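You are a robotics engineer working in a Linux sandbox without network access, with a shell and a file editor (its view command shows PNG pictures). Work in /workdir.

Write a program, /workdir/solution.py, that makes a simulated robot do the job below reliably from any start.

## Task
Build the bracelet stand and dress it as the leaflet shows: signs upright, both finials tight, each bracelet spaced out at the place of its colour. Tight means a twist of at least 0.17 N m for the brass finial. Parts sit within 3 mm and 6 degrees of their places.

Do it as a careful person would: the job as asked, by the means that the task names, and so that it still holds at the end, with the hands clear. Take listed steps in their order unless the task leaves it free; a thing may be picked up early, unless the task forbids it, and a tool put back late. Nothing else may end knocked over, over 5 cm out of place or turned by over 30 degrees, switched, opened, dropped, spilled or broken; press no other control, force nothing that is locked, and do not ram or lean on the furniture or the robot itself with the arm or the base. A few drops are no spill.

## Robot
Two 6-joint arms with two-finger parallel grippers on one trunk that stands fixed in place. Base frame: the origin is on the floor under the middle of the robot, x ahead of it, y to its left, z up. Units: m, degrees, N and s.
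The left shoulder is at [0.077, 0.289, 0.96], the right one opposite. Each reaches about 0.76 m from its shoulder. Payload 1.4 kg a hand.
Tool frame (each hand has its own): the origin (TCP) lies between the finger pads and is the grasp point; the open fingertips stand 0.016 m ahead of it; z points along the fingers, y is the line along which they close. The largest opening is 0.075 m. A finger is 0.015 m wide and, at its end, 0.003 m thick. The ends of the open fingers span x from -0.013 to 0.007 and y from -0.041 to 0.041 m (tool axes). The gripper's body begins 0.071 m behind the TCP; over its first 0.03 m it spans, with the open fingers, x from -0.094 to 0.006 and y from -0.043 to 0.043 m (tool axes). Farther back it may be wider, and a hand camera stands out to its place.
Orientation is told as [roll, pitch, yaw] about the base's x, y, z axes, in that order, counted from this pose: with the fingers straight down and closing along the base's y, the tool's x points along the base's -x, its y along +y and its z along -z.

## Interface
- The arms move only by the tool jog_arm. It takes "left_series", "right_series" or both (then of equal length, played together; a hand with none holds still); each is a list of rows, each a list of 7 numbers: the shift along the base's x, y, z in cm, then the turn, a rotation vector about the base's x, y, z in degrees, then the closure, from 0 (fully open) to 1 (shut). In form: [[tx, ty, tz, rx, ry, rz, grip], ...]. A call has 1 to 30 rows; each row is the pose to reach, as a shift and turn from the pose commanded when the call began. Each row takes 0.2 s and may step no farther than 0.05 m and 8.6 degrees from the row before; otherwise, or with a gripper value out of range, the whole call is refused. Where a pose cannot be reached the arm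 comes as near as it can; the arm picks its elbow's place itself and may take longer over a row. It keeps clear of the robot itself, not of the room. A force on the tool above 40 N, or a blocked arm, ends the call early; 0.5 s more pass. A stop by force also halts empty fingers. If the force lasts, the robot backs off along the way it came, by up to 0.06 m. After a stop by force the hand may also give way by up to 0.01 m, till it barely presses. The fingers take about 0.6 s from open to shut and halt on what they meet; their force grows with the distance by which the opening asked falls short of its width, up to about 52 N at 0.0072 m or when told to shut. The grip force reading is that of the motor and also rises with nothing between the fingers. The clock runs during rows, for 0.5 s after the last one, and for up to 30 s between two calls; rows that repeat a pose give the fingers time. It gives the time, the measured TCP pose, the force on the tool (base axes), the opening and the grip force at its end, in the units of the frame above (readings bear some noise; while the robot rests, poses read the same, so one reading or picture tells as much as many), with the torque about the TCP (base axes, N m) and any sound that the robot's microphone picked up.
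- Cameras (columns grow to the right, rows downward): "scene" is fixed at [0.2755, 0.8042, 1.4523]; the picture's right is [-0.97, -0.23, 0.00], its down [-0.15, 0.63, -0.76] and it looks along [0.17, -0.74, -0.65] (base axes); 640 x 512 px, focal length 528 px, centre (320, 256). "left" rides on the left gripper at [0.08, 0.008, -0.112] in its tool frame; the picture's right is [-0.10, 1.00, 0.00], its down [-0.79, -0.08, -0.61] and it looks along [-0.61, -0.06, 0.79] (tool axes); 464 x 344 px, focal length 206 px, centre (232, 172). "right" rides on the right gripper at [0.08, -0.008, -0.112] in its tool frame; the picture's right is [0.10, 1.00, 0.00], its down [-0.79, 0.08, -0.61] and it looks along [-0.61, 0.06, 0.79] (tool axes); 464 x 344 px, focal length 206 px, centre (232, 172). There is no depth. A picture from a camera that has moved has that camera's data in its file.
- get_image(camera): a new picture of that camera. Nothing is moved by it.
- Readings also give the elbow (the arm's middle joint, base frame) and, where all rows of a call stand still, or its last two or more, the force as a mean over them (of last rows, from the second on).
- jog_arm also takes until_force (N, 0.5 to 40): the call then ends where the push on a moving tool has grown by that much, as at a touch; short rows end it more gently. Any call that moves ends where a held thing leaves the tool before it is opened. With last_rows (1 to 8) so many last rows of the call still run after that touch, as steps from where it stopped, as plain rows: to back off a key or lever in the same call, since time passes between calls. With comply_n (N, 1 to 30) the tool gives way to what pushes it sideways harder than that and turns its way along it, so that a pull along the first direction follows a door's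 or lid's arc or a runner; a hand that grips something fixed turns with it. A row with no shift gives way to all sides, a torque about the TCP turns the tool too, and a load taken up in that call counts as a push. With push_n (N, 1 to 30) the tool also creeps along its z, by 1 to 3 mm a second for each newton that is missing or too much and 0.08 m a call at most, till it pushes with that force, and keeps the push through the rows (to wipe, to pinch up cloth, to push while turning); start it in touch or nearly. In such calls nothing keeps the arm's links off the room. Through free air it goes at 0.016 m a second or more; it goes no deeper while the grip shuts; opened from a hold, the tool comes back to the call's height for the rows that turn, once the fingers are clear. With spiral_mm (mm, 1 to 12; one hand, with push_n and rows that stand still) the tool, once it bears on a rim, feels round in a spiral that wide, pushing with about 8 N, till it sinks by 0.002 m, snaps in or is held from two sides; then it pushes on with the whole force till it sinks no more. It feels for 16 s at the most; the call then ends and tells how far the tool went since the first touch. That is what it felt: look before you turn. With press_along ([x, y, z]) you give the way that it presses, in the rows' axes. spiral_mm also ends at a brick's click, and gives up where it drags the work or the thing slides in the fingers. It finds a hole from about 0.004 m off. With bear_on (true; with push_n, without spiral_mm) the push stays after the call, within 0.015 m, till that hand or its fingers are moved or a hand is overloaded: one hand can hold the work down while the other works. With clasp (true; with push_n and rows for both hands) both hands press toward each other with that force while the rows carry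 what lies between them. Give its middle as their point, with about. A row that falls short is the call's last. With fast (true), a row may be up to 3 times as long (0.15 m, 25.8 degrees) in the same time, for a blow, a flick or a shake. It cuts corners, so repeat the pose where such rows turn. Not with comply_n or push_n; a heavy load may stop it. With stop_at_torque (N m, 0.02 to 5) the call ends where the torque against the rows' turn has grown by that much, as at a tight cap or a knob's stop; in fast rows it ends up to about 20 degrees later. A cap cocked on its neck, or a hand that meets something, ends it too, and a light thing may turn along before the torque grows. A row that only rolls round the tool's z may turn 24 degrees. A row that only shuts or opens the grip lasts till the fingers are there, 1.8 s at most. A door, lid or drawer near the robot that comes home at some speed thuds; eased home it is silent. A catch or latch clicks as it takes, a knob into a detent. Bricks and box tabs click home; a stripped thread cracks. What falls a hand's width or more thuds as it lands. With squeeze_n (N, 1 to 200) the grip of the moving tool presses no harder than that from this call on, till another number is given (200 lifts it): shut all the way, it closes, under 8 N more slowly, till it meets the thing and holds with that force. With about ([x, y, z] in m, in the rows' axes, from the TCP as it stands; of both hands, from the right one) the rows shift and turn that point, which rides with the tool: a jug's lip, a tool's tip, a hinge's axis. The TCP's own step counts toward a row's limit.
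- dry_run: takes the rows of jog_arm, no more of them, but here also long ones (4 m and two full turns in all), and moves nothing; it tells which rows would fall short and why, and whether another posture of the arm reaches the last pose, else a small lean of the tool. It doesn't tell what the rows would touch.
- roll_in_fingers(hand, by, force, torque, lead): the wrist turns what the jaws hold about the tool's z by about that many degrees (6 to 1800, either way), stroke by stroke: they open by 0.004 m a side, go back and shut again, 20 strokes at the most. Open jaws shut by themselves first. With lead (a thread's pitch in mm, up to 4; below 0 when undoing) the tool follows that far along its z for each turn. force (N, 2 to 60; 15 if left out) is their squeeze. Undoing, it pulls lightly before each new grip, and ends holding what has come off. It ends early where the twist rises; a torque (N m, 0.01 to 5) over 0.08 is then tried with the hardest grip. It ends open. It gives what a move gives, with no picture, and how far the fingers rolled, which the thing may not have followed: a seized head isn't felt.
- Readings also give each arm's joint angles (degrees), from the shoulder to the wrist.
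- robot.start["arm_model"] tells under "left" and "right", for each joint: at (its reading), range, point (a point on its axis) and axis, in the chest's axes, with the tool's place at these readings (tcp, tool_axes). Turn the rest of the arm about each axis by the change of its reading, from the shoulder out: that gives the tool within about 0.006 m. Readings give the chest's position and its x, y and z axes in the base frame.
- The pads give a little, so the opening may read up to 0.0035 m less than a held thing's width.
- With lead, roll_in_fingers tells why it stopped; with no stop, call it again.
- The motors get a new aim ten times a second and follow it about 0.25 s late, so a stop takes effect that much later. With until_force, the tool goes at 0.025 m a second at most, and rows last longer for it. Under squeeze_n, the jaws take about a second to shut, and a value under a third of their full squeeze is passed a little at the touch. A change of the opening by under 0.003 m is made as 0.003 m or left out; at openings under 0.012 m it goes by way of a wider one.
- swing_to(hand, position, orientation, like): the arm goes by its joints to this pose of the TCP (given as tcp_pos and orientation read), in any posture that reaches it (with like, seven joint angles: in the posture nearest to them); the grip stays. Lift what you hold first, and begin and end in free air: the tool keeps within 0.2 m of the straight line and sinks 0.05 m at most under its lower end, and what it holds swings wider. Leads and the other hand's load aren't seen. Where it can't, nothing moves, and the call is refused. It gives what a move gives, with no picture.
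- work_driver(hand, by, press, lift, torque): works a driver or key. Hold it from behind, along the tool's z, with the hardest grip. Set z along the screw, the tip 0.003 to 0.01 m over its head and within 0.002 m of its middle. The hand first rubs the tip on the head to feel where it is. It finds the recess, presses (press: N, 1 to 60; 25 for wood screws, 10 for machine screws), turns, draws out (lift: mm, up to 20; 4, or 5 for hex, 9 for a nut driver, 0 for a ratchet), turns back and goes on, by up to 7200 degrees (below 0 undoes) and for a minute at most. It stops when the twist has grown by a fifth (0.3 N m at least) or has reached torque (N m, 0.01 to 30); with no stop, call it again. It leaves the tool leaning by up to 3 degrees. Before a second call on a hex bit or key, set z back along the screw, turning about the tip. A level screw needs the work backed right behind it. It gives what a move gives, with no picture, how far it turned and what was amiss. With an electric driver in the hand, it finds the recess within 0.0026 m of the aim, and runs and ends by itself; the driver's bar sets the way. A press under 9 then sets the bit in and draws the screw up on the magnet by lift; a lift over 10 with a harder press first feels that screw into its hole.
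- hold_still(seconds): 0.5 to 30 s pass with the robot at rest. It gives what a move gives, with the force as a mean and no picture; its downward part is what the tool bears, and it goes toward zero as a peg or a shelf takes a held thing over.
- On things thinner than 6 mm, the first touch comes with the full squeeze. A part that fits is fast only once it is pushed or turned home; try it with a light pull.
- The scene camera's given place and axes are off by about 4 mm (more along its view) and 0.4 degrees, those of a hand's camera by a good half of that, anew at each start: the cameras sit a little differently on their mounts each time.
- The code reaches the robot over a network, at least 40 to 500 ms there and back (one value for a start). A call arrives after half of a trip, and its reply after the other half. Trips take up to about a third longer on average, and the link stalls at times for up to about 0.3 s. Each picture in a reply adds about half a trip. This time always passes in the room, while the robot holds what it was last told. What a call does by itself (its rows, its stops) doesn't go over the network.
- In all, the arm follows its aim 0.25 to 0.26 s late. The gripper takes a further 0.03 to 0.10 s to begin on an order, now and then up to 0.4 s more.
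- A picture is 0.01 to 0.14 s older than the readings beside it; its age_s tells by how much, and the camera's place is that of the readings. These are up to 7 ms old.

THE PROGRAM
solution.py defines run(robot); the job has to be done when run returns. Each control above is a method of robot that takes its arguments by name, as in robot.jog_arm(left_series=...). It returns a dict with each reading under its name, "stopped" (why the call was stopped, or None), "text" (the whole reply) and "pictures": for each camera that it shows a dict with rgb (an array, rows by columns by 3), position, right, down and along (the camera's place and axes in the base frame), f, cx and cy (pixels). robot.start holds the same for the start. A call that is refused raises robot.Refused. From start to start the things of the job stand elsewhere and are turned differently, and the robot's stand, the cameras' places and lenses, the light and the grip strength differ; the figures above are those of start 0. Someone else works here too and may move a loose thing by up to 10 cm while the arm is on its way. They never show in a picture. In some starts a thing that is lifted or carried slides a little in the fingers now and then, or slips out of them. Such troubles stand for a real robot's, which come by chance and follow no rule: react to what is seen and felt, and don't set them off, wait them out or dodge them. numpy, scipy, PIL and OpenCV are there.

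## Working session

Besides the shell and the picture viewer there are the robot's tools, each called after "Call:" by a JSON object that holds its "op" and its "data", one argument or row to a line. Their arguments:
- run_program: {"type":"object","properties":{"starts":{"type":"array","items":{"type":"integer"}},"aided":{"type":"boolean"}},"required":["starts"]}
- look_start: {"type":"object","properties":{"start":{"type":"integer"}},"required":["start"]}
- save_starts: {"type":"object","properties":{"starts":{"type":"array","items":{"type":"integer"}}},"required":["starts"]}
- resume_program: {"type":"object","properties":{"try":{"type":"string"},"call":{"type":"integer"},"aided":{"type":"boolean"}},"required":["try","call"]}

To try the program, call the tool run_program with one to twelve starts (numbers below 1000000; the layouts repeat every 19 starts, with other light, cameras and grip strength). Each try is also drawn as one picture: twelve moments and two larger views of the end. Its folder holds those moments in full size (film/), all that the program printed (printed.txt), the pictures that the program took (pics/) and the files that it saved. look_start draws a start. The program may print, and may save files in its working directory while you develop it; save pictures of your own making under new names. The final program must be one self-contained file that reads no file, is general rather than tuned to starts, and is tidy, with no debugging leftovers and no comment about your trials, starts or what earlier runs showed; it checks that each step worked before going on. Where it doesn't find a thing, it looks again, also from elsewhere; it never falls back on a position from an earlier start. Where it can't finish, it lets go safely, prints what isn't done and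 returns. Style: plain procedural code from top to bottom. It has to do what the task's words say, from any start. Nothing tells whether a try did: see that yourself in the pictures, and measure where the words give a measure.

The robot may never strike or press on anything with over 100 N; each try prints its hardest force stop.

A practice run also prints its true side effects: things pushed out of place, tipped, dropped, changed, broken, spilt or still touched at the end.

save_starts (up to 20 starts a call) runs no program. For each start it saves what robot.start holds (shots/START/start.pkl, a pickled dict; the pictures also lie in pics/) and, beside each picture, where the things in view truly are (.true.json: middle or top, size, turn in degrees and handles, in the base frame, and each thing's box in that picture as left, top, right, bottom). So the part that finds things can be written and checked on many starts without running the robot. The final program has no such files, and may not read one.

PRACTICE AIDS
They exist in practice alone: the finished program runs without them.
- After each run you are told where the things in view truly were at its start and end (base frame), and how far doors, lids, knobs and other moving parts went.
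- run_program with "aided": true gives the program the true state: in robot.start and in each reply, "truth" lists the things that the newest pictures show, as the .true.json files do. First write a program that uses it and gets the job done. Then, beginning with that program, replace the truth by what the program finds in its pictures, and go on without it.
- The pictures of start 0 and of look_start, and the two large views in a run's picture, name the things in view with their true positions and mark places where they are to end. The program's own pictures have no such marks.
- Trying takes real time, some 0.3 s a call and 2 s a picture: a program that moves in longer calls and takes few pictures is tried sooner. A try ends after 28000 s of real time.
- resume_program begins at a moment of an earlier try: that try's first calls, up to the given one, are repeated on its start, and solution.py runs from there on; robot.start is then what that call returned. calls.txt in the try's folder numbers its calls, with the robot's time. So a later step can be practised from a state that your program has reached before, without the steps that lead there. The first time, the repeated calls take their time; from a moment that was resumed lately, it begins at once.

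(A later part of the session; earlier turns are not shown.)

View /workdir/start0/pics/000_scene.png

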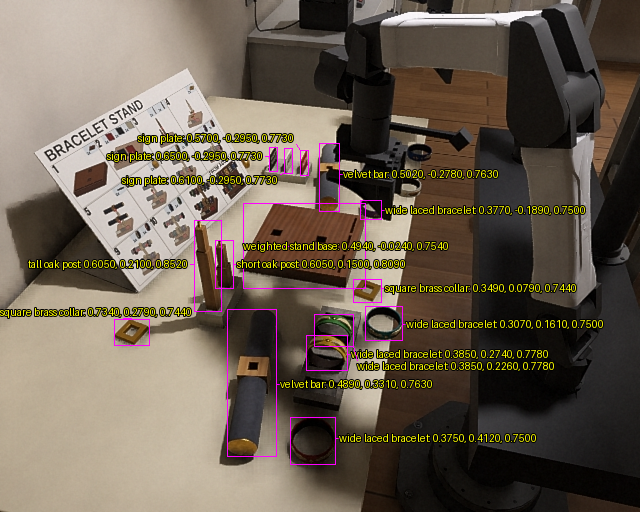

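```bash
cd /workdir/dev; ls; wc -l src/*.py; cat build.sh; cat hooks.py; cat mk.py; cat ed.py
```

```text
an2.py
an3.py
an4.py
an5.py
an6.py
an7.py
build.sh
cal1.py
cal2.py
cal3.py
cal4.py
colours.py
dbg1.py
dbg2.py
dbg2b.py
dbg3.py
dbg4.py
dbg5.py
dbg6.py
dbg7.py
det1.py
det2.py
dims.py
dr1.py
dr2.py
ed.py
ex1.py
ex10.py
ex11.py
ex12.py
ex13.py
ex14.py
ex15.py
ex16.py
ex17.py
ex18.py
ex19.py
ex2.py
ex4.py
ex5.py
ex6.py
ex7.py
ex8.py
ex9.py
exhead.py
exhead2.py
exhead3.py
fin1.py
fin2.py
fin3.py
fingers.py
fixw.py
fr.py
fr2.py
hooks.py
kin.py
lay.py
leaf.py
leaf2.py
leaf3.py
lib.py
look1.py
look2.py
mk.py
mkworlds.py
pl1.py
pl2.py
pl3.py
pl4.py
pl5.py
rc.py
sh1.py
src
tr.py
util.py
v1.py
worlds.pkl
     5 src/p0_head.py
   149 src/p1_arm.py
   183 src/p2_shapes.py
   399 src/p3_vision.py
   139 src/p4_calib.py
   107 src/p5_room.py
   112 src/p6_move.py
   221 src/p7_look.py
   144 src/p8_plan.py
   150 src/p9_carry.py
   119 src/pa_base.py
   112 src/pb_fit.py
    29 src/pc_screw.py
    59 src/pd_job.py
  1928 total
#!/bin/bash
# usage: build.sh [dev main file] [state pickle]  -> solution.py
cd /workdir
if [ -n "$1" ]; then
  echo "import os,sys; PRE=('numpy' in sys.modules,os.environ.get('OPENBLAS_NUM_THREADS'),os.environ.get('OMP_NUM_THREADS')); os.environ['OPENBLAS_NUM_THREADS']=os.environ['OMP_NUM_THREADS']='1'" > solution.py
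  cat dev/src/p*.py dev/hooks.py dev/$1 >> solution.py
else cat dev/src/p*.py > solution.py; fi
python -m py_compile solution.py && wc -l solution.py

# ---- dev hooks
import pickle,time as _time,traceback
np.set_printoptions(precision=2,suppress=True,linewidth=200)
LOG={'shots':[],'calls':[],'marks':[]}; TRUTH={}
def spy(robot):
    class Spy:
        Refused=robot.Refused; start=robot.start
        def get_image(self,camera):
            r=robot.get_image(camera=camera); p=dict(r['pictures'][camera]); p['cam']=camera
            if camera in ARMS:
                a=ARMS[camera]; p.update(w=a['width'],way=np.copy(a['way']),held=a.get('held'),hold=a.get('hold'),things={n:dict(t) for n,t in THINGS.items()},arm={k:a[k] for k in('errors','mount','cast') if k in a})
            p['truth']=r.get('truth'); p['call']=len(LOG['calls']); TRUTH['now']=r.get('truth'); LOG['shots'].append(p); LOG['calls'].append(('pic',camera)); return r
        def __getattr__(self,n):
            def f(**k):
                r=getattr(robot,n)(**k); LOG['calls'].append((n,{a:b for a,b in k.items() if 'series' not in a},{a:b for a,b in r.items() if a not in('pictures','truth')},k.get('left_series',k.get('right_series')),{h:np.copy(ARMS[h].get('aim')) for h in SIDE})); TRUTH['reply']=r; return r
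            return f
    return Spy()
def dump():
    pickle.dump(LOG,open('log.pkl','wb'))
def begin(robot):
    for arm in ARMS.values(): arm.update(grip=0.0,held=None)
    note(robot.start)
    for hand in SIDE: swing(robot,hand,posture(hand,*SURVEY[0]))
def err(hand,T):
    D=tool_of(hand); return np.r_[(D-T)[:3,3]*1000,turn_of(D@inv(T))]
import copy; cv2.setNumThreads(1)
def state():
    return copy.deepcopy({'things':THINGS,'table':TABLE,'arms':ARMS})
def mark(name):
    LOG['marks'].append((name,len(LOG['calls']),state()))
def restore(st,robot):
    THINGS.clear(); THINGS.update(st['things']); TABLE[:]=st['table']
    for h in SIDE: ARMS[h].clear(); ARMS[h].update(st['arms'][h])
    note(robot.start) if 'left_tcp_pos' in robot.start else None

def resume(robot,s=None,file=None):
    st=pickle.load(open(file,'rb')) if file else pickle.load(open('/workdir/dev/worlds.pkl','rb'))[s][2]
    restore(st,robot)
def wrench(hand):
    r=TRUTH['reply']; return np.r_[r[hand+'_wrist_force'],r[hand+'_torque']]
def off(A,B): return np.r_[(A-B)[:3,3]*1000,turn_of(A@inv(B))]
def fmt(x):
    if isinstance(x,np.ndarray): return '['+' '.join(('%.1f' if np.abs(x).max(initial=0)>1 or x.size>3 else '%.3f')%v for v in x.ravel())+']'
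    return '%.4g'%x if isinstance(x,(float,np.floating)) else str(x)
def dbg(*a):
    if a[0]=='MARK': LOG['marks'].append((a[1],len(LOG['calls']),state(),a[2:])); print('  @',a[1],len(LOG['calls']))
    else: print(' ',*map(fmt,a))
def tr(robot,h,*keys):
    for t in robot.get_image(camera=h).get('truth') or []:
        if any(k in t['name'] for k in keys) and np.hypot(*(np.array(t['centre'])-THINGS['base']['pose'][:3,3])[:2])<.17: print('   T',t['name'],t['centre'],t['yaw'],t['tilt'])
def flatten():
    for n,t in THINGS.items():
        if t['kind'] in('collar','finial') and t['state']=='loose': t['pose'][2,3]=TABLE_Z+RESTS[t['kind']]['upright'][0][2,3]
def from_mark(robot):
    st=pickle.load(open('/tmp/mark.pkl','rb')); restore(st[2],robot); return st[3] if len(st)>3 else None
"""mk.py RUN[:START] [mark index]: list marks, or copy one to /tmp/mark.pkl and tell the call to resume at"""
import sys,glob,pickle
r=sys.argv[1].split(':'); d=glob.glob('/workdir/runs/%03d_start%s'%(int(r[0]),r[1] if len(r)>1 else '*'))[0]; L=pickle.load(open(d+'/log.pkl','rb'))
last=int(open(d+'/calls.txt').read().strip().split('\n')[-1].split()[0].rstrip('.:')); first=last-len(L['calls'])
if len(sys.argv)<3: print([(i,m[0],first+m[1]) for i,m in enumerate(L['marks'])])
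else: m=L['marks'][int(sys.argv[2])]; pickle.dump(m,open('/tmp/mark.pkl','wb')); print(d.split('/')[-1],m[0],'call',first+m[1])
def sub(f,a,b,n=1):
    f='/workdir/dev/src/'+f if '/' not in f else f
    s=open(f).read(); assert s.count(a)==n,(f,a,s.count(a)); open(f,'w').write(s.replace(a,b))
```

```bash
cd /workdir/dev; cat src/p0_head.py src/p1_arm.py src/p2_shapes.py
```

```text
import numpy as np
import cv2
from scipy.optimize import least_squares, linear_sum_assignment
from scipy.sparse.csgraph import dijkstra
from scipy.spatial.transform import Rotation
# ---------------------------------------------------------------- poses

def rot(turn):
    """Rotation matrix (or matrices) of a rotation vector in degrees."""
    return Rotation.from_rotvec(np.asarray(turn, float), degrees=True).as_matrix()


def turn_of(R):
    return Rotation.from_matrix(R[..., :3, :3]).as_rotvec(degrees=True)


def pose(R=np.eye(3), p=(0, 0, 0)):
    R, p = np.asarray(R, float), np.asarray(p, float)
    T = np.zeros(np.broadcast_shapes(R.shape[:-2], p.shape[:-1]) + (4, 4))
    T[..., :3, :3], T[..., :3, 3], T[..., 3, 3] = R, p, 1
    return T


def shift(x=0.0, y=0.0, z=0.0):
    return pose(p=(x, y, z))


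def spin(x=0.0, y=0.0, z=0.0):
    return pose(rot((x, y, z)))


def nudge(step):
    """The pose of a shift (mm) and a turn (degrees) given as six numbers."""
    return pose(rot(step[..., 3:]), step[..., :3] / 1000)


def inv(T):
    R = np.swapaxes(T[..., :3, :3], -1, -2)
    return pose(R, -np.einsum("...ij,...j->...i", R, T[..., :3, 3]))


def put(T, points):
    """Points (n, 3) carried by a pose, or by each of many poses."""
    return np.asarray(points, float) @ np.swapaxes(T[..., :3, :3], -1, -2) + T[..., None, :3, 3]


def moved(T, step):
    return pose(T[..., :3, :3], T[..., :3, 3] + step)


def turned(T, turn, about):
    R = rot(turn)
    return pose(R @ T[:3, :3], about + R @ (T[:3, 3] - about))


def blend(A, B, parts):
    """Poses at the given fractions of the straight way from A to B."""
    parts = np.asarray(parts, float)[:, None]
    return pose(rot(parts * turn_of(B @ inv(A))) @ A[:3, :3], A[:3, 3] + parts * (B[:3, 3] - A[:3, 3]))


def gap(A, B):
    """Distance and angle between two poses."""
    return (np.linalg.norm(A[..., :3, 3] - B[..., :3, 3], axis=-1),
            np.linalg.norm(turn_of(A @ inv(B)), axis=-1))


def yaw_of(T):
    return np.degrees(np.arctan2(T[1, 0], T[0, 0]))


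def wrap(angle, period=360.0):
    return (angle + period / 2) % period - period / 2


def unit(v):
    return v / np.maximum(np.linalg.norm(v, axis=-1, keepdims=True), 1e-12)


def downward(heading=0.0, tilt=0.0, lean=0.0):
    """Tool with the fingers down, tilted toward its heading and leant about its own x."""
    return spin(z=heading) @ spin(y=180 - tilt) @ spin(x=lean)


# ---------------------------------------------------------------- kinematics

SIDE = {"left": 1.0, "right": -1.0}
OTHER = {"left": "right", "right": "left"}
JOINT_RANGE = np.array([[-148, 173], [-88, 118], [2, 175], [-88, 88], [2, 178], [-118, 118]], float)
UPPER_ARM, FOREARM, FOREARM_BEND, WRIST = 0.264, 0.2522, 13.76, 0.074
HAND = np.array([0.044, 0.0, 0.1663])
FULL_OPEN = 0.075
CAMERA_MOUNT = {"left": pose(rot([-28.46, -31.36, 91.73]), [0.0795, 0.0079, -0.1127]),
                "right": pose(rot([-30.57, -27.70, 81.06]), [0.0795, -0.0081, -0.1118])}


def shoulder(hand):
    return np.array([0.06, 0.3 * SIDE[hand], 0.96])


def about_axis(axis, angle):
    c, s = np.cos(np.radians(angle)), np.sin(np.radians(angle))
    i, j = (axis + 1) % 3, (axis + 2) % 3
    R = np.zeros(np.shape(angle) + (3, 3))
    R[..., axis, axis], R[..., i, i], R[..., j, j], R[..., i, j], R[..., j, i] = 1, c, c, -s, s
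    return R


def chain(hand, q):
    """Elbow, wrist pitch joint, wrist frame and tool pose for joint angles (..., 6)."""
    s, q = SIDE[hand], np.moveaxis(np.asarray(q, float), -1, 0)
    R = about_axis(2, -s * q[0])
    elbow = shoulder(hand) + 0.02 * R[..., 0] + UPPER_ARM * (R @ about_axis(1, q[1]))[..., 2]
    knuckle = elbow + FOREARM * (R @ about_axis(1, q[1] + q[2] - FOREARM_BEND))[..., 2]
    R = R @ about_axis(1, q[1] + q[2] + q[3])
    wrist = pose(R, knuckle + WRIST * R[..., 2])
    R = R @ about_axis(0, -s * (q[4] - 90)) @ about_axis(2, -s * q[5])
    return elbow, knuckle, wrist, pose(R, wrist[..., :3, 3] + R @ HAND)


def forward(hand, q):
    return chain(hand, q)[3]


def inverse(hand, T):
    """Joint angles (elbow up) for tool poses; NaN where the arm is too short."""
    s = SIDE[hand]
    w = np.moveaxis(T[..., :3, 3] - T[..., :3, :3] @ HAND - shoulder(hand), -1, 0)
    heading = np.degrees(np.arctan2(w[1], w[0]))
    A = about_axis(2, -heading) @ T[..., :3, :3]
    pitch = np.arctan2(A[..., 0, 2], A[..., 2, 2]) % (2 * np.pi)
    swing = np.degrees(np.arcsin(np.clip(-A[..., 1, 2], -1, 1)))
    roll = np.degrees(np.arctan2(A[..., 1, 0], A[..., 1, 1]))
    r, z = np.hypot(w[0], w[1]) - 0.02 - WRIST * np.sin(pitch), w[2] - WRIST * np.cos(pitch)
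    c = (r * r + z * z - UPPER_ARM ** 2 - FOREARM ** 2) / (2 * UPPER_ARM * FOREARM)
    bend = np.where(np.abs(c) <= 1, np.arccos(np.clip(c, -1, 1)), np.nan)
    lean = np.degrees(np.arctan2(r, z) - np.arctan2(FOREARM * np.sin(bend), UPPER_ARM + FOREARM * np.cos(bend)))
    elbow = np.degrees(bend) + FOREARM_BEND
    return np.stack([-s * heading, lean, elbow, np.degrees(pitch) - lean - elbow, 90 - s * swing, -s * roll], -1)


def jacobian(hand, q):
    """Tool shift (m) and turn (rad) for each radian of each joint."""
    T = forward(hand, np.vstack([q, q + 0.01 * np.eye(6)]))
    return np.vstack([(T[1:, :3, 3] - T[0, :3, 3]).T, np.radians(turn_of(T[1:] @ inv(T[0]))).T]) / np.radians(0.01)


def weight_torque(hand, q):
    """Torque (N m) with which each joint holds the arm up."""
    steps = np.asarray(q)[..., None, :] + np.vstack([np.zeros(6), 0.01 * np.eye(6)])
    elbow, knuckle, wrist, tool = chain(hand, steps)
    body = put(tool, [[-0.044, 0, -0.11]])[..., 0, 2]
    height = 1.22 * elbow[..., 2] + 0.72 * knuckle[..., 2] + 0.64 * wrist[..., 2, 3] + 0.6 * body
    return 9.81 * (height[..., 1:] - height[..., :1]) / np.radians(0.01)


# ---------------------------------------------------------------- shapes of the things (sizes in mm)

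TABLE_Z = 0.74
# Materials: mean and spread of log red/green, log blue/green and log brightness, each relative to the table top.
MATERIALS = {
    "table": (0.01, -0.01, -0.15, 0.02, 0.035, 0.35),
    "walnut": (0.35, -0.21, -0.95, 0.045, 0.05, 0.35),
    "oak": (0.25, -0.35, -0.7, 0.06, 0.08, 0.4),
    "brass": (0.27, -0.68, -0.9, 0.08, 0.22, 0.4),
    "velvet": (-0.03, 0.16, -1.05, 0.03, 0.045, 0.4),
    "grey": (0.02, 0.05, -0.9, 0.03, 0.04, 0.4),
    "pale": (0.0, 0.02, -0.3, 0.03, 0.04, 0.35),
    "paper": (-0.01, 0.1, 0.0, 0.03, 0.05, 0.3),
    "black": (0.08, 0.0, -2.1, 0.11, 0.1, 0.5),
    "red": (1.0, 0.0, -1.2, 0.25, 0.08, 0.35),
    "laced": (0.14, -0.22, -0.6, 0.07, 0.1, 0.45),
}
MATERIAL = {name: k for k, name in enumerate(MATERIALS)}
AXES = np.eye(3)


def spaced(half, step):
    n = int(np.ceil(2 * half / step))
    return (np.arange(n) + 0.5) * 2 * half / n - half


def block(size, centre, material, step=6):
    """A box as edge samples (point, direction, two face normals, outline only), skin samples, solid and opaque cores."""
    half, centre = np.array(size) / 2, np.array(centre, float)
    edges, skin = [], []
    for k in range(3):
        i, j = (k + 1) % 3, (k + 2) % 3
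        for a in (-1, 1):
            for b in (-1, 1):
                corner = centre + a * half[i] * AXES[i] + b * half[j] * AXES[j]
                edges += [np.r_[corner + t * AXES[k], AXES[k], a * AXES[i], b * AXES[j], 0] for t in spaced(half[k], step)]
            skin += [np.r_[centre + a * half[k] * AXES[k] + u * AXES[i] + v * AXES[j], a * AXES[k], MATERIAL[material]]
                     for u in spaced(half[i], step) for v in spaced(half[j], step)]
    return {"edges": edges, "skin": skin, "solids": [(pose(p=centre), half, -1)], "cores": [(pose(p=centre), half)]}


def drum(radius, length, centre, axis, material, cap=None, wall=None, step=6):
    """The same for a cylinder along one axis, or for a tube with that wall."""
    centre, along = np.array(centre, float), AXES[axis]
    ray = lambda a: np.cos(a) * AXES[(axis + 1) % 3] + np.sin(a) * AXES[(axis + 2) % 3]
    edges, skin = [], []
    for a in np.arange(32) * np.pi / 16:
        edges += [np.r_[centre + radius * ray(a) + t * along, along, ray(a - np.pi / 32), ray(a + np.pi / 32), 1]
                  for t in spaced(length / 2, 1.5 * step)]
    for r, out, paint in [(radius, 1, material)] + ([(radius - wall, -1, cap)] if wall else []):
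        for a in spaced(np.pi, min(step / r, 0.4)):
            edges += [np.r_[centre + r * ray(a) + end * length / 2 * along, ray(a + np.pi / 2), end * along, out * ray(a), 0]
                      for end in (-1, 1)]
            skin += [np.r_[centre + r * ray(a) + t * along, out * ray(a), MATERIAL[paint]] for t in spaced(length / 2, step)]
    frame = lambda a, r: pose(np.array([ray(a), ray(a + np.pi / 2), along]).T, centre + r * ray(a))
    if wall:
        solid = (frame(0, 0), np.array([wall, wall, length]) / 2, radius - wall / 2)
        cores = [(frame(a, solid[2]), np.array([wall - 1, radius / 2, length]) / 2) for a in np.arange(12) * np.pi / 6]
    else:
        skin += [np.r_[centre + r * ray(a) + end * length / 2 * along, end * along, MATERIAL[cap or material]]
                 for end in (-1, 1) for r in spaced(radius / 2, step) + radius / 2 for a in spaced(np.pi, step / r)]
        solid = (frame(0, 0), np.array([radius, radius, length / 2]), 0)
        cores = [(frame(a, 0), solid[1] * [0.69, 0.69, 1]) for a in (0, np.pi / 4)]
    return {"edges": edges, "skin": skin, "solids": [solid], "cores": cores}


def mouth(size, centre, up, material, step=4):
    """The rim of a rectangular hole in a level face, and what is seen in it."""
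    half, centre, normal = np.array(size) / 2, np.array(centre, float), up * AXES[2]
    edges = [np.r_[centre + a * half[1 - k] * AXES[1 - k] + t * AXES[k], AXES[k], normal, normal, 0]
             for k in (0, 1) for a in (-1, 1) for t in spaced(half[k], step)]
    skin = [np.r_[centre + [u, v, 0], normal, MATERIAL[material]]
            for u in spaced(half[0], step) for v in spaced(half[1], step)] if material else []
    return {"edges": edges, "skin": skin, "solids": [], "cores": [], "holes": [(pose(p=centre), np.r_[half, 1], -1)]}


def patch(piece):
    """Only the colour of a piece."""
    return {**piece, "edges": [], "solids": [], "cores": []}


def distance_to(solids, points):
    """Signed distance from points to the nearest solid: a box, or a cylinder or tube with that middle radius."""
    frames, halves, middles = solids
    local = put(inv(frames), points)
    across = np.abs(np.hypot(local[..., :1], local[..., 1:2]) - middles[:, None, None]) * [1, 0]
    over = np.abs(np.where(middles[:, None, None] < 0, local, np.concatenate([across, local[..., 2:]], -1))) - halves[:, None]
    return (np.linalg.norm(np.maximum(over, 0), axis=-1) + np.minimum(over.max(-1), 0)).min(0)


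def stacked(rows):
    """Rows of a pose and sizes in mm as one array for each column, in m."""
    frames, *sizes = map(np.array, zip(*rows))
    return pose(frames[:, :3, :3], frames[:, :3, 3] / 1000), *[size / 1000 for size in sizes]


def shape(*pieces):
    """Join pieces; skin that lies in a hole or against another piece is dropped."""
    order, skin = np.random.default_rng(0).permutation, []
    for piece in pieces:
        others = [solid for other in pieces if other is not piece for solid in other["solids"] + other.get("holes", [])]
        own = np.reshape(piece["skin"], (-1, 7))
        skin += list(own[distance_to(stacked(others), own[:, :3] / 1000) > 0.0001] if others else own)
    edges, skin = order([row for piece in pieces for row in piece["edges"]]), order(skin)
    edges[:, :3] /= 1000
    skin[:, :3] /= 1000
    frames, cores = stacked([core for piece in pieces for core in piece["cores"]])
    return {"edges": edges, "skin": skin, "frames": frames, "cores": cores - 0.0003,
            "solids": stacked([solid for piece in pieces for solid in piece["solids"]]),
            "radius": np.linalg.norm(edges[:, :3], axis=1).max()}


def finger_shape():
    """The outline of the open fingers as their camera sees it."""
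    corners = np.array([[-41.6, 2, -23.3], [-26.2, 0.5, -8.1], [-9.7, 0.6, 14.9], [4.8, 0, 15], [4.8, 2.9, 15.4],
                        [4.8, 7.8, -11.6], [4.8, 15.1, -29.1], [4.8, 21.2, -43.8]]) + [0, 500 * FULL_OPEN, 0]
    edges = [np.r_[((a + b) / 2 + t * unit(b - a)) / 1000, unit(b - a), [0.6, 0, -0.8] * 2, 0]
             for line in (corners, corners * [1, -1, 1]) for a, b in zip(line, line[1:])
             for t in spaced(np.linalg.norm(b - a) / 2, 3)]
    return {"edges": np.array(edges), "frames": np.zeros((0, 4, 4)), "cores": np.zeros((0, 3))}


def post_shape(shaft):
    return shape(block((20, 20, shaft), (0, 0, shaft / 2), "oak"), block((14, 14, TENON), (0, 0, shaft + TENON / 2), "oak"),
                 drum(2.4, STUD, (0, 0, shaft + TENON + STUD / 2), 2, "brass", step=4))


def sign_shape(material):
    return shape(block((4, 54, 54), (0, 0, 0), material, 5))


TENON, STUD, HUB = 44, 12, 46
SHAFT = {"short post": 71, "tall post": 156}
SOCKET_X = {"short post": -30, "tall post": 66}
SLOT_X, SLOT_Y = -86, {"cream sign": 64, "black sign": 0, "red sign": -64}
POCKET_X = (-72, -24, 24, 72)
SHAPES = {
    "base": shape(block((208, 204, 28), (0, 0, -14), "walnut", 8),
                  *[mouth((21, 21), (x, 0, 0), 1, "black") for x in SOCKET_X.values()],
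                  *[mouth((5.2, 55.4), (SLOT_X, y, 0), 1, "black", 7) for y in SLOT_Y.values()]),
    "slab": shape(block((206, 206, 28), (0, 0, -14), "walnut", 8)),
    "bar": shape(block((36, HUB, HUB), (0, 0, 0), "oak"), *[mouth((15, 15), (0, 0, 23 * up), up, None) for up in (-1, 1)],
                 *[drum(22, 107, (71.5 * end, 0, 0), 0, "velvet", "brass", step=8) for end in (-1, 1)]),
    "short post": post_shape(SHAFT["short post"]),
    "tall post": post_shape(SHAFT["tall post"]),
    "collar": shape(*[block((40, 9, 9), (0, 15.5 * end, 0), "brass", 4) for end in (-1, 1)],
                    *[block((9, 40, 9), (15.5 * end, 0, 0), "brass", 4) for end in (-1, 1)]),
    "finial": shape(drum(12, 14.5, (0, 0, -3.75), 2, "brass", step=4), drum(8, 5, (0, 0, 6), 2, "brass", step=4)),
    "cream sign": sign_shape("pale"),
    "black sign": sign_shape("black"),
    "red sign": sign_shape("red"),
    "bracelet": shape(drum(31.7, 19.5, (0, 0, 0), 0, "laced", "black", wall=2.4)),
    "tray": shape(block((210, 72, 16), (0, 0, 0), "grey", 8), *[mouth((26, 54), (x, 0, 8), 1, "grey", 8) for x in POCKET_X]),
    "rack": shape(block((104, 72, 22), (0, 0, 0), "pale")),
    "holder": shape(block((44, 94, 30), (0, 0, 0), "pale")),
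    "leaflet": shape(block((3, 420, 310), (0, 0, 155), "paper", 50), patch(block((3.4, 420, 10), (0, 0, 6), "paper", 8)),
                     patch(block((3, 420, 20), (0, 0, -15), "table", 10)),
                     {**block((200, 430, 315), (103, 0, 157), "paper", 200), "edges": [], "skin": []}),
    "trunk": shape(block((370, 910, 36), (-20, 0, 839), "black", 50), block((90, 90, 900), (-100, 0, 1200), "black", 90)),
    "guard": shape(block((370, 910, 57), (-20, 0, 828.5), "black", 400)),
    "low clutter": shape(block((900, 1600, 75), (600, 0, 37), "table", 400)),
    "high clutter": shape(block((900, 1600, 75), (600, 0, 37), "table", 400), block((700, 1600, 215), (720, 0, 107), "table", 400),
                          block((300, 1600, 270), (870, 0, 135), "table", 400)),
    "fingers": finger_shape(),
}
# The ways in which each kind lies on the table, and the turn after which it looks the same.
POST_RESTS = {"upright": (shift(z=0.006), 90), "lying": (shift(z=0.01) @ spin(y=90), 360)}
SIGN_RESTS = {"upright": (shift(z=0.033), 180), "lying": (shift(z=0.002) @ spin(y=90), 90)}
RESTS = {
    "base": {"upright": (shift(z=0.028), 360)},
    "slab": {"upright": (shift(z=0.028), 90)},
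    "bar": {"upright": (shift(z=0.023), 180), "lying": (shift(z=0.023) @ spin(x=90), 180)},
    "short post": POST_RESTS, "tall post": POST_RESTS,
    "collar": {"upright": (shift(z=0.0045), 90)},
    "finial": {"upright": (shift(z=0.011), 1), "lying": (shift(z=0.012) @ spin(y=90), 360)},
    "cream sign": SIGN_RESTS, "black sign": SIGN_RESTS, "red sign": SIGN_RESTS,
    "bracelet": {"upright": (shift(z=0.035), 180), "lying": (shift(z=0.01) @ spin(y=90), 1)},
    "tray": {"upright": (shift(z=0.008), 180)},
    "leaflet": {"upright": (spin(y=31), 90)},
}
```

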